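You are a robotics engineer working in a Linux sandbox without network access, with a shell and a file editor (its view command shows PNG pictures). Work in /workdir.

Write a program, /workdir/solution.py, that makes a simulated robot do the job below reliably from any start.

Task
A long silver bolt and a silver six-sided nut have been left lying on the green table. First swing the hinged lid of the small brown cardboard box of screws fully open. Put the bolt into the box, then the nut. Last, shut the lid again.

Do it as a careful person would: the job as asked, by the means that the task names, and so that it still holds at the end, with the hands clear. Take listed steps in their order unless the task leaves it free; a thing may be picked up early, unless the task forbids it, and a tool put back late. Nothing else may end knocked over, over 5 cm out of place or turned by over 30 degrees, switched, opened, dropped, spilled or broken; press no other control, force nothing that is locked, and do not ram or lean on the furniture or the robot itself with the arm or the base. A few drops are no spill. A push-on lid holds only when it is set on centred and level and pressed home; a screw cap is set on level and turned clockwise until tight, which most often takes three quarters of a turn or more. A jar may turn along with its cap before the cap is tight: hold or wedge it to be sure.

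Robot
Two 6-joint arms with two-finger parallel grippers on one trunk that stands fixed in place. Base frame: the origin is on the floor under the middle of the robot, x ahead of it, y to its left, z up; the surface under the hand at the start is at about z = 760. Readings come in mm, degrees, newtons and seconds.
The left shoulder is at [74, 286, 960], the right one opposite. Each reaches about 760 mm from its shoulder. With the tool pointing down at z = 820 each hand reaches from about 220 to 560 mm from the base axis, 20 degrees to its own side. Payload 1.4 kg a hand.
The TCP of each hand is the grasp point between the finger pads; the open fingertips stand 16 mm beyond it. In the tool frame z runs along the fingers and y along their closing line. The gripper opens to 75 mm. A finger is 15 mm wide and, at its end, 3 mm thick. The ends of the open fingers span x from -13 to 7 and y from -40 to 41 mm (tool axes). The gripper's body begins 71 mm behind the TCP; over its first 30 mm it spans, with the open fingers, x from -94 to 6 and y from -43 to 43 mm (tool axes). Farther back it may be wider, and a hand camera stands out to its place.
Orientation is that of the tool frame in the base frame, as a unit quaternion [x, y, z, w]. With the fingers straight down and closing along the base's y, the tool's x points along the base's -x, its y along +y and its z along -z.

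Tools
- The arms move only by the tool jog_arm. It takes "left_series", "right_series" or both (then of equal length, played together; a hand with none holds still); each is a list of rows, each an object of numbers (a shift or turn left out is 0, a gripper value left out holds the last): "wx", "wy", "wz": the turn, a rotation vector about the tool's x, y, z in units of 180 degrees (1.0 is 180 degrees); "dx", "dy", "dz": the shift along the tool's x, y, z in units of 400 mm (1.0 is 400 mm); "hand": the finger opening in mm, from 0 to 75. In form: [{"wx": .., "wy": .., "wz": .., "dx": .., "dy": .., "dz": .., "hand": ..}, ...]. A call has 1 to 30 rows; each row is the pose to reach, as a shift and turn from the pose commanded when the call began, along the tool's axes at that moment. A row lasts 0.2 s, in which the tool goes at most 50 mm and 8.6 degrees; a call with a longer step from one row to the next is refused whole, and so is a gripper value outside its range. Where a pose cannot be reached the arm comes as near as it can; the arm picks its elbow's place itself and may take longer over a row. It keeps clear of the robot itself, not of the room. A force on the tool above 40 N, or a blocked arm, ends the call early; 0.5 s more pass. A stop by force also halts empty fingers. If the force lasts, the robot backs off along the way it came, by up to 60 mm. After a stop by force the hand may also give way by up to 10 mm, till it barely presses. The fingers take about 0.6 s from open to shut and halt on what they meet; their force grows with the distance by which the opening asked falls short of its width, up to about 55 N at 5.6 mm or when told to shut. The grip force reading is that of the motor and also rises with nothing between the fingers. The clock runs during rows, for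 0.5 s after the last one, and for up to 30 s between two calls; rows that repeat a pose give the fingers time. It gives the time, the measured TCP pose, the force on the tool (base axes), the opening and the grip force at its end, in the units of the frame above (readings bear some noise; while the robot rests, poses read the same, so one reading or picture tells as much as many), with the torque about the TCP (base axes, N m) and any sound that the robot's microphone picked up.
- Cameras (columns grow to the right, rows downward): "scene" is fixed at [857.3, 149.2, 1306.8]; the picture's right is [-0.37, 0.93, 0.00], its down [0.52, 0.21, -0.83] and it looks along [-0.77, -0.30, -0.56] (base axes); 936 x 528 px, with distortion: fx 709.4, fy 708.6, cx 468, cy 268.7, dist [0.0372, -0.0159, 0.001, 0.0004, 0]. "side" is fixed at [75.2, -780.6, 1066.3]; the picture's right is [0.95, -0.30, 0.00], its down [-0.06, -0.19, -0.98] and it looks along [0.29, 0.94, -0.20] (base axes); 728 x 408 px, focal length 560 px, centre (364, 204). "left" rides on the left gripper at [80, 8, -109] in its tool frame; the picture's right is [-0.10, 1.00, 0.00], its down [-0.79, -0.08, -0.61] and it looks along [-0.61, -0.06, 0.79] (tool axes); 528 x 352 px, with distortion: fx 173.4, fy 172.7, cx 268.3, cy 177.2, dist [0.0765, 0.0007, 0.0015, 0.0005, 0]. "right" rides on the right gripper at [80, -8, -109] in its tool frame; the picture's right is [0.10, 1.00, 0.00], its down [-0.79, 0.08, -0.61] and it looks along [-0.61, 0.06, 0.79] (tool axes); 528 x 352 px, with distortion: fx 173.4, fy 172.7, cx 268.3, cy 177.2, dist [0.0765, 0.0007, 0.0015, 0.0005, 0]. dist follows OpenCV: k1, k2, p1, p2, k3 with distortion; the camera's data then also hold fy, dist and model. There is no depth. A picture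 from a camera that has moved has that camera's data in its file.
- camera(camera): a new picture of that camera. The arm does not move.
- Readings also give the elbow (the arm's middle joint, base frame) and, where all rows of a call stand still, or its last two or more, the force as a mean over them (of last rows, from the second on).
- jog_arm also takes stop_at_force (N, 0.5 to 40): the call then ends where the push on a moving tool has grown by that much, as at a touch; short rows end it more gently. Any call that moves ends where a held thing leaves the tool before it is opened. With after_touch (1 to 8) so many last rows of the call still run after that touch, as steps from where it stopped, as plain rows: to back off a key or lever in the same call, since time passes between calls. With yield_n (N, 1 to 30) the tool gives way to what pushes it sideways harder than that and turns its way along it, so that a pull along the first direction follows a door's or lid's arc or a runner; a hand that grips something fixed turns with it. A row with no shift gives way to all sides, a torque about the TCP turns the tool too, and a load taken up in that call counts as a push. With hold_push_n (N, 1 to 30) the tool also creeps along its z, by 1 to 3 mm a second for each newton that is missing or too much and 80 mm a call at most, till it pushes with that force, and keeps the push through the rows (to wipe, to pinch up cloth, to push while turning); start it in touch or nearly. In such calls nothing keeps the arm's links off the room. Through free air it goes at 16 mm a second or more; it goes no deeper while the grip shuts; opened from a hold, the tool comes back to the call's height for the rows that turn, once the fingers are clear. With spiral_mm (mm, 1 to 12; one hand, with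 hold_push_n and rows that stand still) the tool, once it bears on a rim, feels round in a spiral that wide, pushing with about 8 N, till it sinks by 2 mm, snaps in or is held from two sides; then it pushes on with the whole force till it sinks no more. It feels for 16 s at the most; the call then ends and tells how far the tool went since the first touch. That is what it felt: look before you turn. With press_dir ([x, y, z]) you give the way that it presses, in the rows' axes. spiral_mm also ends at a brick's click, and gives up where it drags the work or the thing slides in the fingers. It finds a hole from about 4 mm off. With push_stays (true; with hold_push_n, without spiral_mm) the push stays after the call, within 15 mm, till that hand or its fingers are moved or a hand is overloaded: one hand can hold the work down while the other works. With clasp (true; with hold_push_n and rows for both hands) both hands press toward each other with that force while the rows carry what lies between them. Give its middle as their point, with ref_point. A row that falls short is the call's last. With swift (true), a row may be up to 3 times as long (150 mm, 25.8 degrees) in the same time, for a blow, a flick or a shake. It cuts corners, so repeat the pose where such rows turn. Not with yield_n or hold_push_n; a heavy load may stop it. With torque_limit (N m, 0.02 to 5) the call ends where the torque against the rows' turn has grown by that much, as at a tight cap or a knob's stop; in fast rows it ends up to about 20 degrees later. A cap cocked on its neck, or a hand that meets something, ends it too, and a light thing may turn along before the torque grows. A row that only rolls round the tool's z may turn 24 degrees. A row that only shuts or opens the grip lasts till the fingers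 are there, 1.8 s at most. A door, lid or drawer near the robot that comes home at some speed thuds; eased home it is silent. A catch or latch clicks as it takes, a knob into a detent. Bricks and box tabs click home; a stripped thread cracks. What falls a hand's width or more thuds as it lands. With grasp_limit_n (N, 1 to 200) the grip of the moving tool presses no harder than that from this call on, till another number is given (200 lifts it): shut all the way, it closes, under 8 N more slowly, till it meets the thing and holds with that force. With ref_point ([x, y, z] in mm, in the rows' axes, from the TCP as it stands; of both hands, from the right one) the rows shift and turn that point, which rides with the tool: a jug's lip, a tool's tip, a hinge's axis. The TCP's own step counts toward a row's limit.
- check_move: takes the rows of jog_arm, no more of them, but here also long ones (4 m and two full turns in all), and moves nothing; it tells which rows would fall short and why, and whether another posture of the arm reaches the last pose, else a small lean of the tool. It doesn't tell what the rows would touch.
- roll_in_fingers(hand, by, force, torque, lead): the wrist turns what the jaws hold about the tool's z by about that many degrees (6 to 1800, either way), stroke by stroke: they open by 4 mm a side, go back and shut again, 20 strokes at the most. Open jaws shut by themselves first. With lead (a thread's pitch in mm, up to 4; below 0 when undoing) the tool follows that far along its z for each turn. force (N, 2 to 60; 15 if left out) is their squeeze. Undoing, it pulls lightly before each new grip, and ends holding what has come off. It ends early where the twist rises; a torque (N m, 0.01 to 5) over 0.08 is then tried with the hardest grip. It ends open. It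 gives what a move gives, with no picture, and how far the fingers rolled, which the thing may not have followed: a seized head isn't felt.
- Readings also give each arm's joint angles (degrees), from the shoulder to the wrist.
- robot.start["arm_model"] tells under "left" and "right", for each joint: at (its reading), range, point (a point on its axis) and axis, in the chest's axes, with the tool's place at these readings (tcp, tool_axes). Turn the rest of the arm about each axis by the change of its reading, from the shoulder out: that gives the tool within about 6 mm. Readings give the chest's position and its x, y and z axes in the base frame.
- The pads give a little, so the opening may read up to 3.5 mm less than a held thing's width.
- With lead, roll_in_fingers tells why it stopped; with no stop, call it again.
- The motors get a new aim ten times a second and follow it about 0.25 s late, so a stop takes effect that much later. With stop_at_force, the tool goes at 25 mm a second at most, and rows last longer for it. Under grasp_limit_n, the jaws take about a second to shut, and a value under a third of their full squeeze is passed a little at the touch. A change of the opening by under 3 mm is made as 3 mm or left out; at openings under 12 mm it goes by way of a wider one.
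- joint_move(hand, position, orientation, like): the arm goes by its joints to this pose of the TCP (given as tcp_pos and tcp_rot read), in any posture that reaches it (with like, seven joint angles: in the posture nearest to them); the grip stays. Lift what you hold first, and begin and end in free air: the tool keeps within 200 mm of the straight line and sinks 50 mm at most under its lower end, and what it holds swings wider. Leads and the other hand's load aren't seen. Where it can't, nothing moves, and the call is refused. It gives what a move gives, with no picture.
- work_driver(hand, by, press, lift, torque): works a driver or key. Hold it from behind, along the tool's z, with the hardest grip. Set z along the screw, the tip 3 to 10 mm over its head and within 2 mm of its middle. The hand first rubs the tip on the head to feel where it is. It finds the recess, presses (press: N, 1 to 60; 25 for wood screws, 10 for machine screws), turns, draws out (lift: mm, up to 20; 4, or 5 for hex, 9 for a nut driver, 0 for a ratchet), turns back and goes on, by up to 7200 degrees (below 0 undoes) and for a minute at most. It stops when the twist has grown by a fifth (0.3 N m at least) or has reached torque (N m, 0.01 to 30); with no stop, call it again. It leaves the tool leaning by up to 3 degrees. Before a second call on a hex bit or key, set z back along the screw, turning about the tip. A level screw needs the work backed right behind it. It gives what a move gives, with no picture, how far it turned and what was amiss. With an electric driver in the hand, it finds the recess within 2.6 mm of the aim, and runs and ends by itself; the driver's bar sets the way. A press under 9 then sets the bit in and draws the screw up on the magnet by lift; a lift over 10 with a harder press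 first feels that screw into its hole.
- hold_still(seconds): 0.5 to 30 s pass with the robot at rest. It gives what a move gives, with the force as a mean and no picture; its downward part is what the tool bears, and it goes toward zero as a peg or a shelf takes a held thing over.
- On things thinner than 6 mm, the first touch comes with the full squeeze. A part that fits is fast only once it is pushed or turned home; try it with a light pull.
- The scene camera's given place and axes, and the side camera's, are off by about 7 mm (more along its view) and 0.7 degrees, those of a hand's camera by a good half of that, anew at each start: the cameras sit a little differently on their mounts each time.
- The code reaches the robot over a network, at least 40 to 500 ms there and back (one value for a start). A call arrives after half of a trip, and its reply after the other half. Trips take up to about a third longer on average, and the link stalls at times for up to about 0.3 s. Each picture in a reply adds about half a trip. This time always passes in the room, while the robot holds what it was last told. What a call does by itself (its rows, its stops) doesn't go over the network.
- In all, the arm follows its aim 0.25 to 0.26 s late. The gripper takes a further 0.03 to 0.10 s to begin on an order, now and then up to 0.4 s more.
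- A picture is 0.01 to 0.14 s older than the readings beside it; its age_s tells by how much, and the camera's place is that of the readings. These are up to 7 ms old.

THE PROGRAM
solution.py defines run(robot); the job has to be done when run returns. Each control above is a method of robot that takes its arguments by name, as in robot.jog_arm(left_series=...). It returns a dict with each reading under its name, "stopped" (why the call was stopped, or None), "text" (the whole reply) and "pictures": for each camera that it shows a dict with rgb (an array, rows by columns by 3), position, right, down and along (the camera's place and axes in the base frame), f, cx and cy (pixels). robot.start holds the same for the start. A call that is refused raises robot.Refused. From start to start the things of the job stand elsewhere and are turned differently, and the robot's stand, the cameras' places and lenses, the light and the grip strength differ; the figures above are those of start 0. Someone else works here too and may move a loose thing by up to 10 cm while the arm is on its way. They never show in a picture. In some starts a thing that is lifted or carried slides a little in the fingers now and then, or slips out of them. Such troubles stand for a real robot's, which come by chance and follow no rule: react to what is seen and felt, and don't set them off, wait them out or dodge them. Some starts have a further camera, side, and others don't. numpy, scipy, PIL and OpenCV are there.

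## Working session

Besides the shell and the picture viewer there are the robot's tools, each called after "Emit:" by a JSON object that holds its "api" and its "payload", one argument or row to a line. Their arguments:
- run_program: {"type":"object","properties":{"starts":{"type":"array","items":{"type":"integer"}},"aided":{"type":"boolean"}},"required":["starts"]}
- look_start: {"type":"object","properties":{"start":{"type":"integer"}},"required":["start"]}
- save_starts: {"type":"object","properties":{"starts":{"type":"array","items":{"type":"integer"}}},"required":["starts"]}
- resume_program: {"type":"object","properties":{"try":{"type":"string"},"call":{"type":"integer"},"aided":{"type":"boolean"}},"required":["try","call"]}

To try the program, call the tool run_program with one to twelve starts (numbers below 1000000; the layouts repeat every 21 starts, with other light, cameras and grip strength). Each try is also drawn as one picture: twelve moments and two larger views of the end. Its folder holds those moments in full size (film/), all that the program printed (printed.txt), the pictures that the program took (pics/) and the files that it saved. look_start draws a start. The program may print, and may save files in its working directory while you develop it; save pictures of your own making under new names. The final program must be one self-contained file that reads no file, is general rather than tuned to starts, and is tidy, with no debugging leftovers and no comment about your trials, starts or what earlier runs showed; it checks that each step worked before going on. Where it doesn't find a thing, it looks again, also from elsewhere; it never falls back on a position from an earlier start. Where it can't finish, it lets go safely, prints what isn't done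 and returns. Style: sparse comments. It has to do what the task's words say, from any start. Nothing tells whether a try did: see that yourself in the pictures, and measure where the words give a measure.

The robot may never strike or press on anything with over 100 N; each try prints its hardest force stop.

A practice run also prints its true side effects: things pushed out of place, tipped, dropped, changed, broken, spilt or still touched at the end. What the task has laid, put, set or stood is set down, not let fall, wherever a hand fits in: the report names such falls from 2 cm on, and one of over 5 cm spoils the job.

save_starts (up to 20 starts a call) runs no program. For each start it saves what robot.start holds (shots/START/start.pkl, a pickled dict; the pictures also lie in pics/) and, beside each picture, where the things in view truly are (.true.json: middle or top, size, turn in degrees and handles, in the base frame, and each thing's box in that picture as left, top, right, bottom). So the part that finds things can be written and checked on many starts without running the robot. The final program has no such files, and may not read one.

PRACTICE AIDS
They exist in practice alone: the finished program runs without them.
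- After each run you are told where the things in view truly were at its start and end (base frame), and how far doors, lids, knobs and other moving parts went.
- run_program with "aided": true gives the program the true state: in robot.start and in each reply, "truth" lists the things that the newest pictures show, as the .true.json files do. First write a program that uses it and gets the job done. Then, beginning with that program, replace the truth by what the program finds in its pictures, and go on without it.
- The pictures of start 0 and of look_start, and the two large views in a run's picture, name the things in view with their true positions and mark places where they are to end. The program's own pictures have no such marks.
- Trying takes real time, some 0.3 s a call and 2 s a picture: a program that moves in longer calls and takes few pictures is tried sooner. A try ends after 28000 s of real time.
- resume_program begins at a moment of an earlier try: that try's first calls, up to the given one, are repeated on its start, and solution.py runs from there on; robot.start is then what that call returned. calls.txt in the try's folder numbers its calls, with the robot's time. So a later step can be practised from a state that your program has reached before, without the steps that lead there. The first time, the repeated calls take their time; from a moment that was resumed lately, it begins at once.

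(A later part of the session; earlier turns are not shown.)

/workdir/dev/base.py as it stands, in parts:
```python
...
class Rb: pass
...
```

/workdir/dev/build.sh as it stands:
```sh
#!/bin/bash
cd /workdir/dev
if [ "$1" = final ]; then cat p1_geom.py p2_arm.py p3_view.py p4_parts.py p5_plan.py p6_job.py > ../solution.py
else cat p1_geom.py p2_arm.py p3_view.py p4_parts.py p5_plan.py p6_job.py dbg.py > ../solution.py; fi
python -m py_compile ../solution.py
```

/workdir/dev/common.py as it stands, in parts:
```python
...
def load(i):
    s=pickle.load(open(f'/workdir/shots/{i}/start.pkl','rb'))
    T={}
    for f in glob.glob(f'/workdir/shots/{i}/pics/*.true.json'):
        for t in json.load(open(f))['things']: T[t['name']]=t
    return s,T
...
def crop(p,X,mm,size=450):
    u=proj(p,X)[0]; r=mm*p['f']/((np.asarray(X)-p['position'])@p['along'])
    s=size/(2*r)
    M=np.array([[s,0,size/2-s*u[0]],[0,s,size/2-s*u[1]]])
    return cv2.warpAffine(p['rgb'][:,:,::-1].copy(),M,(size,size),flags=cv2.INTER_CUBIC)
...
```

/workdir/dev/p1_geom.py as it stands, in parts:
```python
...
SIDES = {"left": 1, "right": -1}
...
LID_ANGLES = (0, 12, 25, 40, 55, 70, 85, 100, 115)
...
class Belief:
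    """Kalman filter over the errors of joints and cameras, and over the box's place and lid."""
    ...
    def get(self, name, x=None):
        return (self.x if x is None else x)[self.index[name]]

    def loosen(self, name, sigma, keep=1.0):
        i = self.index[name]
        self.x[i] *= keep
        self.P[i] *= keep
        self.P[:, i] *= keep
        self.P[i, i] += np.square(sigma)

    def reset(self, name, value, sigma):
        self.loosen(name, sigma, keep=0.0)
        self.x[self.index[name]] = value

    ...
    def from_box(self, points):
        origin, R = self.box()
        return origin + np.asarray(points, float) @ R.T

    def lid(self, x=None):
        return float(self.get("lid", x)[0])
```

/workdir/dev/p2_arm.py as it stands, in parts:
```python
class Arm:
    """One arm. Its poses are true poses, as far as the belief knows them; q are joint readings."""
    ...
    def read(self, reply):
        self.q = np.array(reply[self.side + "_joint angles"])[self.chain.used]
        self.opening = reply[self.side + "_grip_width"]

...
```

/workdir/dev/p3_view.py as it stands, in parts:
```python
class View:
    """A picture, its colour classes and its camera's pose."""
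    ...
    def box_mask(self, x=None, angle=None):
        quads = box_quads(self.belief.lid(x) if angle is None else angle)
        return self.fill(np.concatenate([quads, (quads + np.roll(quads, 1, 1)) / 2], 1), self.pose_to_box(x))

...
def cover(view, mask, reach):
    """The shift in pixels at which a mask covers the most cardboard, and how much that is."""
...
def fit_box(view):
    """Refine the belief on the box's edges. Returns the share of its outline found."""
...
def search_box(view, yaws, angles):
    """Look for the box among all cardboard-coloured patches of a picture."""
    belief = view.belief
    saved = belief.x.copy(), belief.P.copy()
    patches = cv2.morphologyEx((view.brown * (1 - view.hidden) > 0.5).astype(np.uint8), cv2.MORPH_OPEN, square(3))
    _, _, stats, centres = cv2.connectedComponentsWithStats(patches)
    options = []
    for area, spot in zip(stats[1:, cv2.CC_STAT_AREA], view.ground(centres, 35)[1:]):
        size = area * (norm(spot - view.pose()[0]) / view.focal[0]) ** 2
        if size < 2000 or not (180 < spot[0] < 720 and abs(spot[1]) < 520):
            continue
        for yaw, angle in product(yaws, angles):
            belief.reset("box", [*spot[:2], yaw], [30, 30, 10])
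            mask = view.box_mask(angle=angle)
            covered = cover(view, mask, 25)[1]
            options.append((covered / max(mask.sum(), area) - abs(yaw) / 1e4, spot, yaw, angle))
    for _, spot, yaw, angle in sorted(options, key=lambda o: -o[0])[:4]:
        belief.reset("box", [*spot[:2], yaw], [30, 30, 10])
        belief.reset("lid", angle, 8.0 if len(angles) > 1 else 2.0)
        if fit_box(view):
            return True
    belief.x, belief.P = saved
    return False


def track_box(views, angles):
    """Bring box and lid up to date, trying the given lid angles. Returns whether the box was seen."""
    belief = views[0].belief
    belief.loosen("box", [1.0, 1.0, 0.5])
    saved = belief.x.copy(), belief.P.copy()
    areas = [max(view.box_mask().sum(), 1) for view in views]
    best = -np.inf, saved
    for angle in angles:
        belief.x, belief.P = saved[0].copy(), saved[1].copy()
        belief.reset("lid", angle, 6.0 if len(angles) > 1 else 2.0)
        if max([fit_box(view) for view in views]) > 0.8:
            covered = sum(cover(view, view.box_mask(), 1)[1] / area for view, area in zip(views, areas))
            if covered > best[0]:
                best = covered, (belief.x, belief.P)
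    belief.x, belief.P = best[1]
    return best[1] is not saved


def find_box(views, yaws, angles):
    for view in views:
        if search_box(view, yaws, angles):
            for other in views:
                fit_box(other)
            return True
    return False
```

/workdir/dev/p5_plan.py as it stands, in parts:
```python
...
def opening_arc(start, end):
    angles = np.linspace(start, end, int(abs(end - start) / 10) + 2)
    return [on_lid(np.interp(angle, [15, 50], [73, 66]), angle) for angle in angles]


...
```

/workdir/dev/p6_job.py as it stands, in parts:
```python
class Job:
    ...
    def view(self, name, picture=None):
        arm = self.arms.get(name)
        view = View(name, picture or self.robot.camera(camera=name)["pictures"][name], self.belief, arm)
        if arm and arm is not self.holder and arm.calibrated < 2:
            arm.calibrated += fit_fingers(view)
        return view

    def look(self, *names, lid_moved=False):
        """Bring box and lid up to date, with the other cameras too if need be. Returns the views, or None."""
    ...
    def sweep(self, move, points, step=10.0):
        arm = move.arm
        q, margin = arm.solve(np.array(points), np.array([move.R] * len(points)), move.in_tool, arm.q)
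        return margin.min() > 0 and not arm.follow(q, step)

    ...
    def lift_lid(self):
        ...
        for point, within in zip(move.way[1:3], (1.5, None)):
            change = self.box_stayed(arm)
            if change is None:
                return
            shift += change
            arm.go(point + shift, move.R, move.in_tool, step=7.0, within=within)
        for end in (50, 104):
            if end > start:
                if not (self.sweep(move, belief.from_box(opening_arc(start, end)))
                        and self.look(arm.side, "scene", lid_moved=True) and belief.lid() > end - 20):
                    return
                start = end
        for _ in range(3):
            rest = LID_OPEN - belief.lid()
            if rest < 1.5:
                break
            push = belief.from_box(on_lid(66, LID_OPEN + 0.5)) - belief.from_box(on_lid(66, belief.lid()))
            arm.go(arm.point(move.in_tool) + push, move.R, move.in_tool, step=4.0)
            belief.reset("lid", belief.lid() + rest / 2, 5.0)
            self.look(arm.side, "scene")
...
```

```bash
cd /workdir; cat dev/dbg.py; cat dev/tr.sh dev/show.sh dev/dg.sh; ls dev; ls runs/032_start422 | head -30
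```

```text
import pickle, time, functools
DROP_SIDE = False
np.set_printoptions(precision=1, suppress=True, linewidth=200)
LOG, TRACE, STATE = [], open('trace.txt', 'w'), dict(depth=0, truth={}, t=0.0, calls=0)
def note(*a): print('%5.1f #%d ' % (STATE['t'], STATE['calls']) + '  ' * STATE['depth'] + ' '.join(str(x) for x in a), file=TRACE, flush=True)
def brief(x):
    if isinstance(x, Move):
        f = np.degrees(np.arctan2(-x.R[1, 0], -x.R[0, 0]))
        return 'Move(%.1f %s yaw %.0f pitch %s roll %.0f end %s)' % (x.cost, x.arm.side, f, x.pitch, np.degrees(np.arcsin(x.R[2, 1])), np.array(x.way[-1]))
    if isinstance(x, Sighting): return '%s%s yaw %.0f%s' % (x.part.name, x.centre[:2], x.yaw, ('' if x.whole else ' cut') + ' w%.1f' % x.weight)
    if isinstance(x, Part): return x.name
    if isinstance(x, dict): return str({brief(k): v for k, v in x.items()})
    if isinstance(x, Arm): return x.side
    if isinstance(x, View): return x.name
    if isinstance(x, (list, tuple)) and len(x) < 8: return '[' + ','.join(brief(y) for y in x) + ']'
    if isinstance(x, (float, np.floating)): return '%.2f' % x
    if isinstance(x, np.ndarray) and x.size > 6 or callable(x) or 'dict_values' in str(type(x)) or isinstance(x, (list, Room)): return '.'
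    return str(x)
def traced(owner, name, enter=False, extra=None):
    f = getattr(owner, name) if owner else globals()[name]
    def g(*a, **k):
        args = ' '.join(brief(x) for x in a[bool(owner):])
        if enter: note('>', name, args); STATE['depth'] += 1
        t = time.process_time()
        try: r = f(*a, **k)
        finally: STATE['depth'] -= enter
        note('<' if enter else '-', name, '' if enter else args, '=', brief(r), extra(*a, **k) if extra else '', '(%.1fs)' % (time.process_time() - t) if time.process_time() - t > 1.5 and not enter else '')
        return r
    setattr(owner, name, g) if owner else globals().__setitem__(name, g)
def boxstate(j, *a, **k):
    T = STATE['truth']
    return 'box %s lid %.1f' % (j.belief.get('box'), j.belief.lid()) + (' true %s %s' % (T.get('box of screws', {}).get('centre'), T.get('screw box lid', {}).get('now')) if T else '')
for n in ('touch_down', 'survey', 'lift_lid', 'lower_lid', 'pick', 'carry_to_box', 'put_aside', 'let_go', 'set_down'): traced(Job, n, True)
for n in ('grasp_for_box', 'grasp_for_shift', 'travel', 'peer'): traced(Job, n)
traced(Job, 'look', extra=boxstate)
traced(Job, 'take_stock', extra=lambda j, v: ' '.join(brief(s) for s in j.room.parts.values()))
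traced(Arm, 'go', extra=lambda arm, p, R, in_tool=TIP, **k: 'err %s w %.1f' % (arm.point(in_tool) - p, arm.opening))
traced(Arm, 'set_grip', extra=lambda arm, *a, **k: 'w %.1f' % arm.opening)
for n in ('is_gone', 'find_near', 'plan_opening', 'plan_shutting', 'find_box'): traced(None, n)
traced(None, 'find_in_box', extra=lambda v: 'score %s' % np.round(getattr(v, 'score', -1), 2).tolist())
CALLS = []
_trim = Arm.trim
def trim(self):
    e = self.command - self.q - self.heading * self.DRAG
    if abs(e).max() > 0.8: note('trim', np.round(e, 2).tolist())
    _trim(self)
Arm.trim = trim
class Spy:
    def __init__(self, robot): self.robot, self.start, self.Refused = robot, robot.start, robot.Refused
    def __getattr__(self, name):
        def f(**k):
            r = getattr(self.robot, name)(**k)
            CALLS.append((name, k, {a: b for a, b in r.items() if a not in ('pictures', 'truth')}))
            if 'out of reach' in r.get('text', ''): note('STOP reach', [l for l in r['text'].split('\n') if 'out of reach' in l])
            STATE['calls'] += 1; STATE['t'] = r.get('t', STATE['t'])
            for t in r.get('truth', []):
                if 'centre' in t: STATE['truth'][t['name']] = t
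            for t in r.get('truth', []):
                if 'M5' in t['name']:
                    S = STATE.setdefault('screws', {}); b = np.array(STATE['truth']['box of screws']['centre'])
                    c = np.array(t['centre']) - b; key = (round((c[0] + 24) / 16), round(c[1] / 34))
                    STATE['worst'] = max(STATE.get('worst', 0), abs(wrap(t['yaw'] + 11, 180)))
            if r.get('stopped'): note('STOPPED', r['stopped'])
            if 'sound' in r.get('text', '').lower() or 'heard' in r.get('text', '').lower(): note('SOUND', [l for l in r['text'].split('\n') if 'sound' in l.lower() or 'heard' in l.lower()])
            return r
        return f
_view = Job.view
def view(self, name, picture=None):
    picture = picture or self.robot.camera(camera=name)['pictures'][name]
    v = _view(self, name, picture); B = self.belief
    LOG.append(dict(tag=STATE['calls'], name=name, pic=picture, x=B.x.copy(), P=B.P.copy(), index=dict(B.index), q={k: a.q for k, a in self.arms.items()}, w={k: a.opening for k, a in self.arms.items()}, truth=dict(STATE['truth'])))
    return v
Job.view = view
_run = run
def run(robot):
    try: _run(Spy(robot))
    finally: note('END worst screw', STATE.get('worst'), [(n[6:], t['centre'], t['yaw'], t['tilt']) for n, t in STATE['truth'].items() if 'spare' in n]); pickle.dump([robot.start] + LOG, open('log.pkl', 'wb')); pickle.dump(CALLS, open('calls.pkl', 'wb'))
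_run2 = run
def run(robot):
    if DROP_SIDE and int(robot.start['left_tcp_pos'][0] * 10) % 2: robot.start['pictures'].pop('side', None)
    note('CAMERAS', list(robot.start['pictures']))
    _run2(robot)
#!/bin/bash
for d in /workdir/runs/$1_start*; do echo "== ${d##*_}: $(tail -1 $d/printed.txt | cut -c1-100) | $(grep 'STOP\|< pick.*None\|END\|> let_go\|> put_aside\|travel.*False\|find_near.*= None\|look.*= None\|< carry.*None' $d/trace.txt | sed 's/  */ /g; s/ end \[[^]]*\]//; s/^[ 0-9.]*//; s/- find_in_box [a-z]* = //; s/\(\.[0-9][0-9]\)[0-9]*/\1/g' | cut -c1-140 | head -${2:-12} | tr '\n' '|') lifts $(grep -c '> lift' $d/trace.txt) lowers $(grep -c '> lower' $d/trace.txt)"; done
#!/bin/bash
# show.sh RUN lo hi [all]
if [ -z "$4" ]; then F=' - go \|set_grip\|survey\|trim'; else F='zzzz'; fi
grep -v "$F" /workdir/runs/$1/trace.txt | sed 's/  */ /g; s/ true .*\] / T /' | cut -c1-150 | awk -F'#' -v lo=$2 -v hi=$3 '{split($2,a," "); if (a[1]>=lo && a[1]<=hi) print}'
#!/bin/bash
./show.sh $1 $2 $3 all | grep 'STOP\|set_grip 0\|< pick\|grasp_for_shift\|grasp_for_box\|find_near.*None\|> put_aside\|= False\|find_in\|> l[io][fw]\|take_stock\|is_gone' | sed 's/^ *[0-9.]* //; s/\(\.[0-9]\)[0-9]*/\1/g; s/ end \[[^]]*\]//; s/take_stock \[.*\] = None/stock/; s/the held thing left.*/SLIP/; s/stopped in row//; s/grasp_for_//; s/ yaw / y/g; s/ pitch / p/; s/ roll / r/; s/ - / /; s/([0-9.]*s)//' | awk '!seen[$0]++' | cut -c1-110
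a0.png
a1.png
a2.png
bak
base.py
build.sh
col.py
common.py
dbg.py
dg.sh
e1.py
e2.py
e3.py
e4.py
fits.pkl
fk.py
g1.py
g2.py
g3.py
g4.py
g5.py
k0.py
lay.py
lib0.py
m0.png
m1.png
p1_geom.py
p2_arm.py
p3_view.py
p4_parts.py
p5_plan.py
p6_job.py
pics.py
rows.pkl
show.sh
t1.py
t2.py
t3.py
t4.py
t5.py
t6.py
t7.py
t8.py
t9.py
tr.sh
u1.py
u10.py
u11.py
u2.py
u3.py
u4.py
u5.py
u6.py
u7.py
u8.py
u9.py
v0.py
x1.py
x2.py
x3.py
calls.pkl
calls.txt
film
film.png
log.pkl
pics
printed.txt
solution.py
trace.txt
```

```bash
cd /workdir/dev; cat common.py; cat u11.py | head -60; ./show.sh 032_start422 0 40 all | head -70; grep -n "LID_ANGLES\|LID_OPEN" p1_geom.py; sed -n 1,140p p1_geom.py
```

```text
import pickle, json, glob, numpy as np, cv2
def load(i):
    s=pickle.load(open(f'/workdir/shots/{i}/start.pkl','rb'))
    T={}
    for f in glob.glob(f'/workdir/shots/{i}/pics/*.true.json'):
        for t in json.load(open(f))['things']: T[t['name']]=t
    return s,T
def proj(p,X):
    X=np.atleast_2d(np.asarray(X,float))-p['position']
    x=X@p['right']/(X@p['along']); y=X@p['down']/(X@p['along'])
    k=np.asarray(p.get('dist',[0]*5),float); r2=x*x+y*y
    d=1+k[0]*r2+k[1]*r2*r2+k[4]*r2**3
    xd=x*d+2*k[2]*x*y+k[3]*(r2+2*x*x); yd=y*d+k[2]*(r2+2*y*y)+2*k[3]*x*y
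    return np.c_[p['f']*xd+p['cx'],p.get('fy',p['f'])*yd+p['cy']]
def crop(p,X,mm,size=450):
    u=proj(p,X)[0]; r=mm*p['f']/((np.asarray(X)-p['position'])@p['along'])
    s=size/(2*r)
    M=np.array([[s,0,size/2-s*u[0]],[0,s,size/2-s*u[1]]])
    return cv2.warpAffine(p['rgb'][:,:,::-1].copy(),M,(size,size),flags=cv2.INTER_CUBIC)
def grid(ims,n):
    ims=list(ims)
    while len(ims)%n: ims.append(np.zeros_like(ims[0]))
    return np.vstack([np.hstack(ims[r:r+n]) for r in range(0,len(ims),n)])
from base import *
import glob,re,collections
N=collections.Counter(); FP=collections.Counter(); ims=[]
def check(name,v,T,cen):
    a=find_parts(v); b=a
    for k,S in (('plain',a),('extra',b[len(a):])):
        for s in S:
            t=np.array(T['spare '+s.part.name]['centre'])-cen; good=norm((s.centre-t)[:2])<30
            N[k,s.part.name,good]+=1
            if k=='extra' and good and 0: print('gain',name,s.part.name,s.whole)
            if not good and k=='plain': FP[name[0],v.name,s.part.name,bool(s.whole),round(float(s.weight),1),tuple(np.round((s.centre+cen)[:2]/10).astype(int).tolist())]+=1
for i in range(0,40,2):
    s,T,B,arms,V=setup(i); cen=np.array(T['box of screws']['centre'])-B.box()[0]
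    for k,v in V.items(): check((i,k),v,T,cen)
for d in sorted(glob.glob('/workdir/runs/012_*')):
    for e,B,arms,v in replay(d+'/log.pkl'):
        if 2<e['tag']<130 and 'spare bolt' in e['truth']:
            B.reset('lid',e['truth']['screw box lid']['now'],2); fit_box(v)
            check((d[-8:],e['tag']),v,e['truth'],np.array(e['truth']['box of screws']['centre'])-B.box()[0])
[print(k,n) for k,n in FP.most_common(45)]
 0.0 #0 CAMERAS ['scene', 'right', 'left', 'side']
 0.0 #0 - find_box [scene,right,left,side] range(-180, 180, 15) [0] = True 
 0.0 #0 - take_stock [scene,right,left,side] = None bolt[387.1 258.6] yaw 138 w2.0 nut[ 426.5 -140.3] yaw -11 w2.7 
 0.0 #0 > survey 
 3.3 #1 - travel left [ -6.9 -21.6 128.1 46.9 83.2 -15.2] 75.00 = True 
 5.5 #2 - travel right [ -6.9 -22.1 128. 46.9 81. -14. ] 75.00 = True 
 5.5 #6 - look scene side right left = [scene,side,right,left] box [480.3 49. 0.2] lid 0.3 T -0.0 (4.9s)
 5.5 #6 - take_stock [scene,side,right,left] = None bolt[389.2 255.1] yaw 139 w1.8 nut[ 428. -143.3] yaw -12 w3.0 
 5.5 #6 < survey = None 
 5.5 #6 - grasp_for_box bolt = Move(1.7 left yaw -41 pitch 0 roll 0 end [384.7 259.1 760. ]) 
 5.5 #6 - grasp_for_box nut = Move(4.7 left yaw 48 pitch 0 roll -16 end [ 428. -143.3 762.2]) (1.9s)
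 5.5 #6 > lift_lid 
 5.5 #6 - plan_opening . . 0.34 = Move(-0.5 left yaw -90 pitch 0 roll 55 end [544.2 49.2 869.8]) 
 19.1 #7 - travel left [ 52.3 33.2 121. -12.6 132.3 -52.5] 75.00 = True 
 19.1 #9 - look left scene = [left,scene] box [482.7 47.3 0.2] lid 0.1 T -0.0 
 22.8 #12 - go [430.7 47.1 796. ] . [ 1.5 -37.5 16. ] = None err [-0.6 0.9 -0.6] w 74.9 
 22.8 #14 - look left scene = [left,scene] box [482.9 47.2 0.2] lid 0.3 T -0.0 
 24.8 #15 - go [445.9 47. 798. ] . [ 1.5 -37.5 16. ] = None err [-1.5 0.7 -1.2] w 74.9 
 28.0 #18 - look left scene = [left,scene] box [484.3 46.9 -0. ] lid 3.7 T 48.3 (2.6s)
 28.0 #18 < lift_lid = None 
 28.0 #18 > survey 
 35.9 #19 - travel left [ -7.3 -21.1 126.5 48. 82.5 -14.3] 75.00 = True 
 35.9 #23 - look scene side right left = [scene,side,right,left] box [484.7 46.4 0.2] lid 55.2 T 57.3 (6.1s)
 35.9 #23 - take_stock [scene,side,right,left] = None bolt[396.1 250.9] yaw 138 w1.8 nut[ 432.4 -145.8] yaw -12 w3.0 
 35.9 #23 < survey = None 
 35.9 #23 > lift_lid 
 35.9 #23 - plan_opening . . 55.24 = Move(-0.5 left yaw -90 pitch 0 roll 55 end [548.6 46.7 869.8]) 
 47.9 #24 - travel left [ 49.3 25.1 111.7 4.2 130.2 -55.5] 75.00 = True 
 47.9 #26 - look left scene = [left,scene] box [485. 46.2 0.2] lid 56.1 T 57.3 
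 52.5 #30 - go [454.2 46.1 863.9] . [ 1.5 -37.5 16. ] = None err [ 1.6 -4.2 4.9] w 74.9 
 52.5 #32 - look left scene = [left,scene] box [485.5 45.9 0.2] lid 58.3 T 57.3 
 54.4 #33 - go [469.6 45.8 853.9] . [ 1.5 -37.5 16. ] = None err [-1.9 1.4 -2.8] w 74.9 
 55.6 #36 - look left scene = [left,scene] box [486. 45.8 0.3] lid 58.1 T 57.3 (3.1s)
21:LID_OPEN = 115.0
22:LID_ANGLES = (0, 12, 25, 40, 55, 70, 85, 100, 115)
"""Open the box of screws, put the bolt and then the nut into it, and shut it.

Lengths are in mm, angles in degrees. The box's frame has its origin under the middle of
the box, x from the tab toward the hinge and y along the hinge.
"""
from collections import namedtuple
from itertools import product

import cv2
import numpy as np
from scipy.ndimage import binary_closing, binary_dilation, binary_opening, distance_transform_edt, map_coordinates
from scipy.spatial.transform import Rotation

TABLE = 760.0
UP = np.array([0.0, 0.0, 1.0])
SIDES = {"left": 1, "right": -1}

BOX = np.array([36.0, 56.0, 50.0])  # half depth, half length, height
HINGE = np.array([BOX[0], 0.0, BOX[2]])
TAB_REACH, TAB_HALF, CARD = 44.0, 12.0, 1.2
LID_OPEN = 115.0
LID_ANGLES = (0, 12, 25, 40, 55, 70, 85, 100, 115)

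# length and top as it lies; width: between the fingers; opening: for the approach; slack: how well to centre it
Part = namedtuple("Part", "name length top width opening slack")
BOLT = Part("bolt", 58.0, 10.0, 10.0, 28.0, 5.0)
NUT = Part("nut", 18.0, 8.0, 16.0, 34.0, 2.2)
Sighting = namedtuple("Sighting", "part centre yaw whole weight")

# Viewpoints for the left hand, mirrored for the right: x, y, yaw, pitch
LOOKOUTS = ((400, 270, 10, 15), (330, 190, 0, 0), (360, 60, -10, 15), (450, 130, -80, 15))
OUT_OF_REACH = "out of reach"
LEAST_BEND = 30.0  # a straighter elbow is too near its singularity
WIDE = 75.0
TIP = np.array([1.5, 0.0, 16.0])
# A finger's outline as its hand camera sees it; y counts outward from the pad.
FINGER_OUTLINE = np.array([[9.0, 15.6, -36.8], [9.0, 6.4, -14.3], [8.4, 1.2, 16.9],
                           [3.1, 0.0, 16.0], [-6.0, 0.0, 15.4], [-37.9, 1.2, -21.5]])
# Slices through a finger: z, front x, thickness. Its back is at x = 7.
FINGER_SLICES = [(16, -4, 2), (6, -13, 3), (-4, -22, 5), (-14, -32, 7), (-24, -41, 11),
                 (-34, -52, 16), (-44, -72, 21), (-52, -96, 26), (-64, -96, 28)]
# Blocks of the hand above the fingers: lowest and highest corner.
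HAND_BLOCKS = [((-94, -46, -88), (8, 46, -62)), ((-90, -30, -115), (-10, 30, -88)),
               ((-76, -32, -200), (-12, 32, -115))]


class Stuck(Exception):
    """A step could not be done."""


def rot(axis, angle):
    return Rotation.from_euler(axis, angle, degrees=True).as_matrix()


def turn(vector):
    return Rotation.from_rotvec(vector, degrees=True).as_matrix()


def turn_of(matrix):
    return Rotation.from_matrix(matrix).as_rotvec(degrees=True)


def aim(yaw, pitch=0.0, roll=0.0):
    """Fingers down and the camera behind them, facing yaw; pitch swings the tips forward."""
    return rot("z", yaw) @ rot("y", -pitch) @ rot("x", roll) @ np.diag([-1.0, 1.0, -1.0])


def norm(v):
    return np.linalg.norm(v, axis=-1)


def ramp(x, zero, one):
    return np.clip((x - zero) / (one - zero), 0, 1)


def wrap(angle, period=360.0):
    return (angle + period / 2) % period - period / 2


def square(size):
    return np.ones((size, size), np.uint8)


def sample(image, u):
    if image.ndim == 3:
        return np.stack([sample(image[..., c], u) for c in range(3)], -1)
    return map_coordinates(image, [u[..., 1], u[..., 0]], order=1, mode="nearest")


def on_lid(radius, angle, along=0.0):
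    return HINGE + rot("y", angle) @ [-radius, along, 0.0]


def box_quads(angle):
    """Four walls, the floor, the lid and its tab."""
    a, b, h = BOX
    foot = np.array([[-a, -b], [a, -b], [a, b], [-a, b]])
    tab = np.array([[-TAB_REACH, -TAB_HALF], [-a, -TAB_HALF], [-a, TAB_HALF], [-TAB_REACH, TAB_HALF]])
    quads = [[[*p, 0], [*q, 0], [*q, h], [*p, h]] for p, q in zip(foot, np.roll(foot, -1, 0))]
    quads.append(np.c_[foot, np.zeros(4)])
    quads += [(np.c_[flap, np.full(4, h + CARD)] - HINGE) @ rot("y", angle).T + HINGE for flap in (foot, tab)]
    return np.array(quads, float)


def box_edges(angle):
    """Points along the box's edges, and the edges' directions there."""
    quads = box_quads(angle)
    lid, tab = quads[5:]
    ends = [(wall[0], wall[k]) for wall in quads[:4] for k in (1, 3)]
    outline = [*lid, tab[2], tab[3], tab[0], tab[1], lid[0]]
    ends += zip(outline, outline[1:])
    if angle > 6:
        ends += [(quads[i, 3], quads[i, 2]) for i in (0, 2, 3)]
    points, directions = [], []
    for a, b in ends:
        length = norm(b - a)
        steps = np.linspace(2.5, length - 2.5, max(2, int(length / 3.5)))
        points += [a + s * (b - a) / length for s in steps]
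        directions += [(b - a) / length] * len(steps)
    return np.array(points), np.array(directions)


def first_hit(quads, eye, points):
    """The share of the way from eye to each point at which a quad is met."""
    corner = quads[:, 0]
    e1, e2 = quads[:, 1] - corner, quads[:, 3] - corner
    normal, ray = np.cross(e1, e2), points - eye
    t = ((corner - eye) * normal).sum(1) / (ray @ normal.T + 1e-9)
    hit = eye + t[..., None] * ray[:, None] - corner
    a, b = ((hit * e).sum(-1) / (e * e).sum(1) for e in (e1, e2))
    return np.where((t > 0) & (abs(a - 0.5) <= 0.5) & (abs(b - 0.5) <= 0.5), t, np.inf).min(1)


def block_corners(low, high):
    return np.array([[x, y, z] for x in (low[0], high[0]) for y in (low[1], high[1]) for z in (low[2], high[2])], float)


class Chain:
    """Kinematics of one arm, for one posture or a stack of them."""
```

```bash
cd /workdir/dev; cat base.py; cat > /tmp/la.py <<'EOF'
import sys; sys.path.insert(0,'/workdir/dev')
from base import *
ims=[]
for d in ('032_start422','032_start437'):
    L=pickle.load(open(f'/workdir/runs/{d}/log.pkl','rb'))
    for e in L[1:]:
        if e['tag'] in (17,18):
            im=e['pic']['rgb'][:,:,::-1]
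            print(d,e['tag'],e['name'],e['truth']['screw box lid']['now'])
            if e['name']=='scene': im=crop(e['pic'],e['truth']['box of screws']['centre'],120,352)
            ims.append(cv2.resize(im,(528 if e['name']!='scene' else 352,352)))
rows=[np.hstack(ims[i:i+2]) for i in range(0,len(ims)-1,2)]
cv2.imwrite('/tmp/a.png',np.vstack(rows))
EOF
python /tmp/la.py
```

```text
from common import *
import time,os
for f in('p1_geom','p2_arm','p3_view','p4_parts','p5_plan'):
    if os.path.exists('/workdir/dev/'+f+'.py'): exec(open('/workdir/dev/'+f+'.py').read())
np.set_printoptions(precision=1,suppress=True,linewidth=200)
class Rb: pass
def setup(i):
    s,T=load(i); rb=Rb(); rb.start=s
    B=Belief(); B.add('box',[1,1,1]); B.add('lid',[1]); arms={k:Arm(rb,k,B) for k in SIDES}
    V={k:View(k,p,B,arms.get(k)) for k,p in s['pictures'].items()}
    for k in SIDES: fit_fingers(V[k])
    search_box(V['scene'],range(-180,180,15),[0]); [fit_box(V[k]) for k in('side','left','right')]
    return s,T,B,arms,V
def replay(path):
    L=pickle.load(open(path,'rb')); rb=Rb(); rb.start=L[0]
    for e in L[1:]:
        B=Belief(); arms={k:Arm(rb,k,B) for k in SIDES}
        B.x,B.P,B.index=e['x'].copy(),e['P'].copy(),dict(e['index'])
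        for k,a in arms.items(): a.q=e['q'][k]; a.opening=e['w'][k]
        yield e,B,arms,View(e['name'],e['pic'],B,arms.get(e['name']))
def heightmap(room,T={}):
    room.to_clutter(np.zeros((1,3)))
    h=((room.clutter<0)*np.arange(1,41)).max(-1)*8
    im=cv2.applyColorMap((h).clip(0,255).astype(np.uint8),cv2.COLORMAP_JET); im[h==0]=0; im[h==0]=(40,70,40)
    for n in('box of screws','spare nut','spare bolt','thickness gauge','small steel-top scale'):
        if n in T and 'centre' in T[n]: c=((np.array(T[n]['centre'])-room.CORNER)/8).round().astype(int); im[c[0],c[1]]=255
    return cv2.resize(im[::-1,::-1],None,fx=4,fy=4,interpolation=0)
032_start422 17 left 48.3
032_start422 18 scene 48.3
032_start437 17 right 46.9
032_start437 18 scene 46.9
```

View /tmp/a.png

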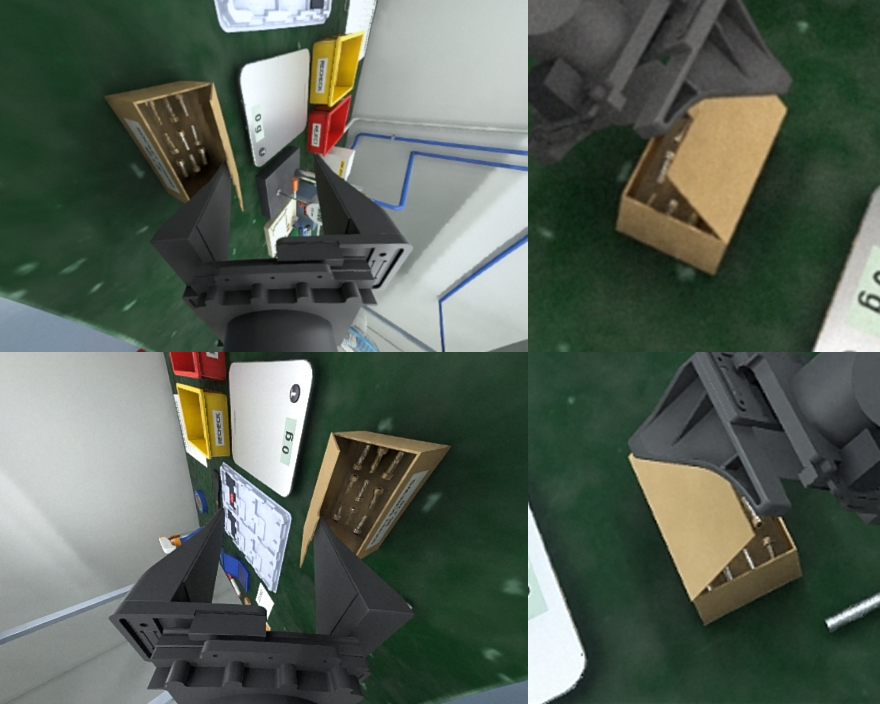

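```bash
cd /workdir/dev; cat > /tmp/lb.py <<'EOF'
import sys; sys.path.insert(0,'/workdir/dev')
from base import *
for d in ('032_start422','032_start437'):
    L=pickle.load(open(f'/workdir/runs/{d}/log.pkl','rb')); rb=Rb(); rb.start=L[0]
    es=[e for e in L[1:] if e['tag'] in (17,18)]
    e=es[-1]
    B=Belief(); arms={k:Arm(rb,k,B) for k in SIDES}
    B.x,B.P,B.index=e['x'].copy(),e['P'].copy(),dict(e['index'])
    for k,a in arms.items(): a.q=e['q'][k]; a.opening=e['w'][k]
    views=[View(e['name'],e['pic'],B,arms.get(e['name'])) for e in es]
    B.loosen("box", [1.0, 1.0, 0.5])
    saved=B.x.copy(),B.P.copy()
    areas=[max(v.box_mask().sum(),1) for v in views]
    print(d)
    for angle in LID_ANGLES+(48,):
        B.x,B.P=saved[0].copy(),saved[1].copy(); B.reset('lid',angle,6.0)
        f=[fit_box(v) for v in views]
        print(angle,np.round(f,2).tolist(),'lid %.1f'%B.lid(),[round(cover(v,v.box_mask(),1)[1]/a,2) for v,a in zip(views,areas)])
EOF
python /tmp/lb.py; sed -n 140,260p p1_geom.py
```

```text
032_start422
0 [0.97, 0.78] lid 3.7 [np.float64(0.74), np.float64(0.83)]
12 [0.96, 0.0] lid 14.9 [np.float64(0.74), np.float64(0.82)]
25 [0.94, 0.0] lid 24.8 [np.float64(0.74), np.float64(0.81)]
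40 [0.98, 0.0] lid 47.4 [np.float64(0.75), np.float64(0.82)]
55 [0.98, 0.0] lid 51.8 [np.float64(0.73), np.float64(0.82)]
70 [0.98, 0.0] lid 51.9 [np.float64(0.73), np.float64(0.82)]
85 [0.0, 0.81] lid 90.3 [np.float64(0.41), np.float64(0.83)]
100 [0.0, 0.81] lid 90.3 [np.float64(0.41), np.float64(0.84)]
115 [0.0, 0.0] lid 115.0 [np.float64(0.37), np.float64(0.47)]
48 [0.98, 0.0] lid 47.4 [np.float64(0.75), np.float64(0.82)]
032_start437
0 [0.96, 0.0] lid 4.0 [np.float64(0.77), np.float64(0.6)]
12 [0.96, 0.0] lid 4.2 [np.float64(0.77), np.float64(0.6)]
25 [0.92, 0.0] lid 26.4 [np.float64(0.77), np.float64(0.59)]
40 [0.98, 0.0] lid 46.1 [np.float64(0.78), np.float64(0.58)]
55 [0.97, 0.0] lid 52.6 [np.float64(0.76), np.float64(0.58)]
70 [0.97, 0.0] lid 52.7 [np.float64(0.76), np.float64(0.58)]
85 [0.97, 0.0] lid 52.7 [np.float64(0.76), np.float64(0.58)]
100 [0.0, 0.76] lid 89.7 [np.float64(0.46), np.float64(0.61)]
115 [0.0, 0.0] lid 115.0 [np.float64(0.42), np.float64(0.2)]
48 [0.98, 0.0] lid 46.1 [np.float64(0.78), np.float64(0.58)]

    def __init__(self, model, chest, chest_axes):
        self.used = [i for i, axis in enumerate(model["axis"]) if np.any(axis)]
        axes = Rotation.from_matrix(np.transpose(chest_axes)).as_matrix()
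        self.axis = np.array(model["axis"])[self.used] @ axes.T
        self.axis /= norm(self.axis)[:, None]
        self.point = np.array(model["point"])[self.used] @ axes.T + chest
        self.home = np.array(model["at"])[self.used]
        self.limits = np.array(model["range"])[self.used].T
        self.tcp = axes @ model["tcp"] + chest
        self.tool = axes @ Rotation.from_matrix(np.transpose(model["tool_axes"])).as_matrix()
        self.skew = np.array([np.cross(np.eye(3), a) for a in self.axis])

    def joints(self, q):
        angle = np.radians(q - self.home)[..., None, None]
        turns = np.eye(3) + np.sin(angle) * self.skew + (1 - np.cos(angle)) * (self.skew @ self.skew)
        R = np.broadcast_to(np.eye(3), q.shape[:-1] + (3, 3))
        shift, axes, points = 0.0, [], []
        for j in range(6):
            axes.append(R @ self.axis[j])
            points.append(R @ self.point[j] + shift)
            R = R @ turns[..., j, :, :]
            shift = points[-1] - R @ self.point[j]
        return R @ self.tcp + shift, R @ self.tool, axes, points

    def forward(self, q):
        return self.joints(q)[:2]

    def inverse(self, p, R, seed):
        """Joint angles for a pose, and how far they stay from their limits (below 0: out of reach)."""
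        q = np.array(np.broadcast_to(seed, np.shape(p)[:-1] + (6,)), float)
        for _ in range(16):
            at, axes_at, axes, points = self.joints(q)
            axes, points = np.stack(axes, -2), np.stack(points, -2)
            Jt = np.concatenate([np.radians(np.cross(axes, at[..., None, :] - points)), axes], -1)
            twist = turn_of((R @ axes_at.swapaxes(-1, -2)).reshape(-1, 3, 3)).reshape(at.shape)
            error = np.concatenate([p - at, twist], -1)
            if norm(error).max() < 0.02:
                break
            step = np.linalg.solve(Jt @ Jt.swapaxes(-1, -2) + 0.002 * np.eye(6), Jt @ error[..., None])[..., 0]
            q += step / np.maximum(1, abs(step).max(-1, keepdims=True) / 30)
        margin = np.minimum(q - self.limits[0], self.limits[1] - q).min(-1)
        return q, np.where(norm(error) < 0.5, margin, -99.0)

    def divide(self, start, waypoints, step, swing=4.5):
        """Postures through the waypoints, such that the tool goes and turns no more than this from one to the next."""
        rows = []
        for q in waypoints:
            p, R = self.forward(np.linspace(start, q, 5))
            length = norm(np.diff(p, axis=0)).max() * 4
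            angle = norm(turn_of(R[1:] @ R[:-1].swapaxes(1, 2))).max() * 4
            rows += list(np.linspace(start, q, int(max(length / step, angle / swing)) + 2)[1:])
            start = q
        return np.array(rows)


class Belief:
    """Kalman filter over the errors of joints and cameras, and over the box's place and lid."""

    def __init__(self):
        self.x, self.P, self.index = np.zeros(0), np.zeros((0, 0)), {}

    def add(self, name, sigma):
        n = len(self.x)
        self.index[name] = np.arange(n, n + len(sigma))
        self.x, self.P = np.pad(self.x, (0, len(sigma))), np.pad(self.P, (0, len(sigma)))
        self.loosen(name, sigma)

    def get(self, name, x=None):
        return (self.x if x is None else x)[self.index[name]]

    def loosen(self, name, sigma, keep=1.0):
        i = self.index[name]
        self.x[i] *= keep
        self.P[i] *= keep
        self.P[:, i] *= keep
        self.P[i, i] += np.square(sigma)

    def reset(self, name, value, sigma):
        self.loosen(name, sigma, keep=0.0)
        self.x[self.index[name]] = value

    def fit(self, names, match, reaches, start=None):
        """Match a model to a picture, searching less far each round.

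        match(x, reach) gives a function for the misses in pixels, and their weights.
        Returns the new state and covariance, without adopting them.
        """
        i = np.concatenate([self.index[name] for name in names])
        prior = np.linalg.inv(self.P[np.ix_(i, i)])
        x = (self.x if start is None else start).copy()
        nudges = 0.01 * np.eye(len(x))[i]
        for reach in reaches:
            miss, weight = match(x, reach)
            for _ in range(3):
                r = miss(x)
                J = np.array([miss(x + nudge) - r for nudge in nudges]) / 0.01
                w = weight / (1 + (4 * r / reach) ** 2) ** 2
                information = prior + (J * w) @ J.T
                x[i] -= np.linalg.solve(information, J @ (w * r) + prior @ (x - self.x)[i])
        gain = self.P[:, i] @ prior
        shrink = self.P[np.ix_(i, i)] - np.linalg.inv(information)
        P = self.P - gain @ shrink @ gain.T
        return self.x + gain @ (x - self.x)[i], (P + P.T) / 2

    def surprise(self, x):
        return float((x - self.x) @ np.linalg.solve(self.P, x - self.x))

    def box(self, x=None):
        u, v, yaw = self.get("box", x)
        return np.array([u, v, TABLE]), rot("z", yaw)

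    def from_box(self, points):
        origin, R = self.box()
        return origin + np.asarray(points, float) @ R.T

    def lid(self, x=None):
        return float(self.get("lid", x)[0])
```

```bash
cd /workdir/dev; cp p3_view.py bak/p3_v2.py; cp p6_job.py bak/p6_v2.py
python - <<'EOF'
s=open('p3_view.py').read()
old='''    saved = belief.x.copy(), belief.P.copy()
    areas = [max(view.box_mask().sum(), 1) for view in views]
    best = -np.inf, saved
'''
new='''    saved, expected = (belief.x.copy(), belief.P.copy()), belief.lid()
    areas = [max(view.box_mask().sum(), 1) for view in views]
    best = -np.inf, saved
'''
assert old in s; s=s.replace(old,new)
old='''            covered = sum(cover(view, view.box_mask(), 1)[1] / area for view, area in zip(views, areas))
            if covered > best[0]:
                best = covered, (belief.x, belief.P)
'''
new='''            score = sum(cover(view, view.box_mask(), 1)[1] / area for view, area in zip(views, areas))
            score -= abs(belief.lid() - expected) / 1000  # a lid seen edge-on hardly changes the outline
            if score > best[0]:
                best = score, (belief.x, belief.P)
'''
assert old in s; s=s.replace(old,new)
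open('p3_view.py','w').write(s)
s=open('p6_job.py').read()
old='''                if not (self.sweep(move, belief.from_box(opening_arc(start, end)))
                        and self.look(arm.side, "scene", lid_moved=True) and belief.lid() > end - 20):
                    return
'''
new='''                if not self.sweep(move, belief.from_box(opening_arc(start, end))):
                    return
                belief.reset("lid", end, 6.0)
                if not self.look(arm.side, "scene", lid_moved=True) or belief.lid() < end - 20:
                    return
'''
assert old in s; s=s.replace(old,new)
open('p6_job.py','w').write(s)
EOF
cat > /tmp/lc.py <<'EOF'
import sys; sys.path.insert(0,'/workdir/dev')
from base import *
import os
from multiprocessing import Pool
new_track=track_box
src=open('/workdir/dev/bak/p3_v2.py').read(); i=src.index('def track_box'); j=src.index('def find_box')
exec(src[i:j].replace('def track_box','def old_track'))
def one(d):
    out=[]
    try: L=pickle.load(open(d+'/log.pkl','rb'))
    except Exception: return out
    rb=Rb(); rb.start=L[0]; L=L[1:]
    for a,b in zip(L,L[1:]):
        if not(a['name'] in SIDES and b['name']=='scene' and b['tag']==a['tag']+1 and 'screw box lid' in b['truth']): continue
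        T=b['truth']['screw box lid']['now']; bel=b['x'][b['index']['lid']][0]
        if not 20<T<112 or T-bel<20: continue
        res=[]
        for f in (old_track,new_track):
            B=Belief(); arms={k:Arm(rb,k,B) for k in SIDES}
            B.x,B.P,B.index=b['x'].copy(),b['P'].copy(),dict(b['index'])
            for k,m in arms.items(): m.q=b['q'][k]; m.opening=b['w'][k]
            V=[View(e['name'],e['pic'],B,arms.get(e['name'])) for e in (a,b)]
            if f is new_track: B.reset('lid',50 if bel<30 else 104,6.0)
            res.append(B.lid() if f(V,LID_ANGLES) else np.nan)
        out.append((d[-12:],b['tag'],T,*res))
    return out
if __name__=='__main__':
    ds=[d for d in sorted(glob.glob('/workdir/runs/0[23]*_start*')) if os.path.exists(d+'/log.pkl')]
    print(len(ds),os.cpu_count())
    with Pool(min(os.cpu_count(),6)) as p: R=[r for o in p.map(one,ds,1) for r in o]
    A=np.array([r[2:] for r in R]); print(len(R))
    for k,n in((1,'old'),(2,'new')):
        e=A[:,k]-A[:,0]; print(n,'none',np.isnan(e).sum(),'>20:',(abs(e)>20).sum(),'>8:',(abs(e)>8).sum(),'rms',np.sqrt(np.nanmean(np.clip(e,-20,20)**2)))
    for r in R:
        if not abs(r[3]-r[2])<8 or not abs(r[4]-r[2])<8: print(r[0],r[1],np.round(r[2:],1))
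EOF
OMP_NUM_THREADS=1 timeout 560 python /tmp/lc.py
```

```text
27 2
54
old none 1 >20: 3 >8: 3 rms 4.921025596513044
new none 1 >20: 0 >8: 0 rms 1.2837089599662077
020_start162 16 [50.7  3.7 52.3]
032_start422 18 [48.3  3.7 47.4]
032_start422 39 [103.4   nan   nan]
032_start437 18 [46.9  4.2 46.1]
```

```bash
cd /workdir/runs/029_start420; sed -n 36,50p calls.txt | cut -c1-330
```

```text
36 66.9 s camera
37 68.1 s jog_arm
38 68.3 s camera
39 69.7 s jog_arm
40 69.8 s camera
41 71.3 s jog_arm
42 72.7 s jog_arm
43 74.8 s jog_arm
44 76.2 s jog_arm
45 77.5 s jog_arm
46 83.0 s jog_arm
47 83.2 s camera
48 83.4 s camera
49 83.6 s camera
50 83.8 s camera
```

```bash
cd /workdir/dev; ./show.sh 032_start422 36 70 all | head -50; cat > /tmp/la.py <<'EOF'
import sys; sys.path.insert(0,'/workdir/dev')
from base import *
ims=[]
L=pickle.load(open(f'/workdir/runs/032_start422/log.pkl','rb'))
for e in L[1:]:
    if e['tag'] in (38,39,40,41):
        im=e['pic']['rgb'][:,:,::-1]
        print(e['tag'],e['name'],e['truth']['screw box lid']['now'])
        if e['name'] in('scene','side'): im=crop(e['pic'],e['truth']['box of screws']['centre'],120,352)
        ims.append(cv2.resize(im,(528 if e['name'] in SIDES else 352,352)))
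rows=[np.hstack(ims[i:i+2]) for i in range(0,len(ims)-1,2)]
cv2.imwrite('/tmp/a.png',np.vstack(rows))
EOF
python /tmp/la.py
```

```text
 55.6 #36 - look left scene = [left,scene] box [486. 45.8 0.3] lid 58.1 T 57.3 (3.1s)
 62.1 #41 - look left scene = [left,scene,side,right] box [487.2 46.8 0.2] lid 102.5 T 103.6 (10.3s)
 74.3 #42 - go [552.6 48.8 869.3] . [ 1.5 -37.5 16. ] = None err [-0.1 -0.7 0.1] w 74.9 
 74.3 #44 - look left scene = [left,scene] box [487.7 46.4 0.3] lid 114.7 T 116.4 
 76.4 #45 < lift_lid = None 
 76.4 #45 > survey 
 81.2 #46 - travel left [ -7.2 -20.9 126.6 48.2 82.2 -14.1] 75.00 = True 
 81.2 #50 - look scene side right left = [scene,side,right,left] box [487.6 46.6 0.3] lid 115.3 T 116.4 (5.4s)
 81.2 #50 - take_stock [scene,side,right,left] = None bolt[399.1 251.3] yaw 139 w1.8 nut[ 435. -145.4] yaw -12 w3.0 
 81.2 #50 < survey = None 
 81.2 #50 - grasp_for_box bolt = Move(1.7 left yaw -41 pitch 0 roll 0 end [394.5 255.2 760. ]) 
 81.2 #50 > pick bolt .
 81.2 #50 - grasp_for_box bolt = Move(1.7 left yaw -41 pitch 0 roll 0 end [394.5 255.2 760. ]) 
 92.0 #51 - travel left [ 10.9 30.4 100.1 52.9 91.2 -29.4] 28.00 = True 
 92.0 #53 - look left scene = [left,scene] box [487.4 46.5 0.5] lid 115.5 T 116.4 
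 92.0 #53 - find_near left bolt[399.1 251.3] yaw 139 w1.8 = bolt[398.2 253.1] yaw 141 w1.0 
 94.5 #54 - go [393.5 256.8 784. ] . [ 1.5 0. 16. ] = None err [0. 0.3 0.2] w 28.1 
 94.5 #55 - find_near left bolt[398.2 253.1] yaw 141 w1.0 = bolt[398.8 254.1] yaw 141 w1.0 
 96.6 #57 - go [394.2 257.9 766. ] . [ 1.5 0. 16. ] = None err [ 1.4 -0.9 -0.6] w 28.1 
 96.6 #58 - find_near left bolt[398.8 254.1] yaw 141 w1.0 = bolt[399.9 253.7] yaw 142 w1.0 
 96.6 #58 > touch_down Move(1.7 left yaw -39 pitch 0 roll 0 end [394.5 255.2 760. ]) bolt[399.9 253.7] yaw 142 w1.0
 97.9 #59 - go [395.2 257.5 755. ] . [ 1.5 0. 16. ] = None err [-0. -0.1 4.4] w 28.1 
 97.9 #60 - find_near left bolt[399.9 253.7] yaw 142 w1.0 = bolt[399.4 253.7] yaw 142 w1.0 
 97.9 #60 < touch_down = None 
 99.1 #61 - go [395.2 257.4 756.4] . [ 1.5 0. 16. ] = None err [0.5 0.4 2.9] w 17.4 
100.5 #62 - set_grip 0 = None w 8.3 
102.3 #63 - go [395.2 257.4 789.4] . [ 1.5 0. 16. ] = None err [-0.1 0.7 -1.8] w 8.3 
102.3 #63 < pick = Move(1.7 left yaw -39 pitch 0 roll 0 end [394.5 255.2 760. ]) 
102.3 #63 > carry_to_box bolt Move(1.7 left yaw -39 pitch 0 roll 0 end [394.5 255.2 760. ])
106.7 #64 - travel left [ 34.4 53.9 56.2 66.7 95.7 -54.6] 0 = True 
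106.7 #66 - look left scene = [left,scene] box [488. 46.2 0.2] lid 115.9 T 116.4 
106.7 #66 > set_down bolt Move(1.3 left yaw -90 pitch 0 roll 8 end [487.2 64.5 769.7]) [ 0.6 -0.3 0. ]
108.1 #67 - go [487.9 64.2 835.7] . [ 1.5 0. 16. ] = None err [ 1.5 -0.4 0.3] w 8.3 
109.9 #68 - go [487.9 64.2 805.7] . [ 1.5 0. 16. ] = None err [-0. -0.5 1.5] w 8.3 
111.7 #69 - go [487.9 64.2 769.7] . [ 1.5 0. 16. ] = None err [-0.5 -0.3 -1.4] w 8.3 
113.1 #70 - set_grip 16.30 = None w 16.4 
38 left 103.4
39 scene 103.4
40 side 103.6
41 right 103.6
```

View /tmp/a.png

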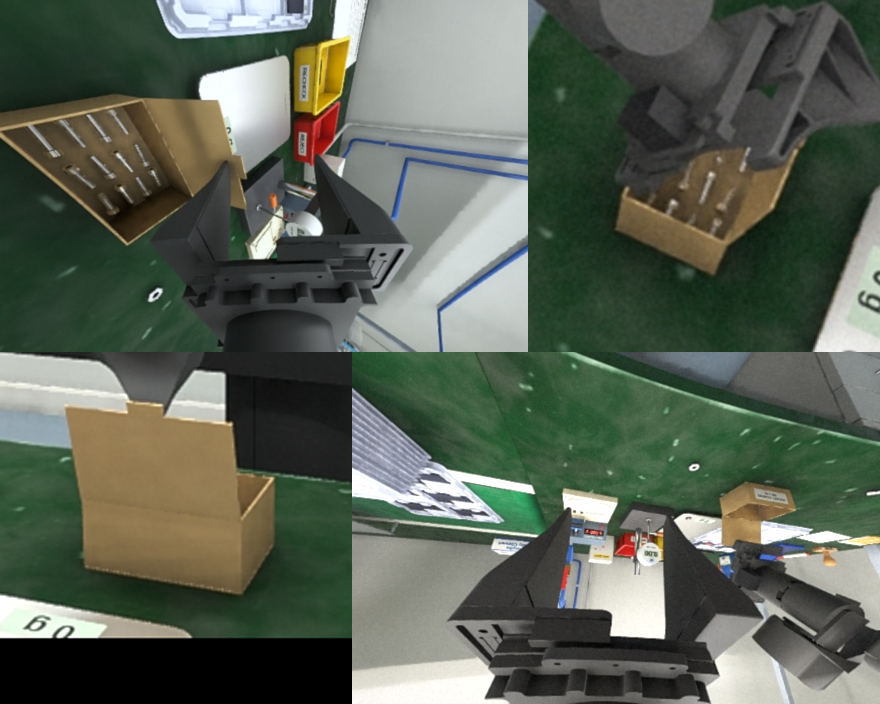

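```bash
cd /workdir/dev; ./build.sh && echo ok
```

```text
ok
```

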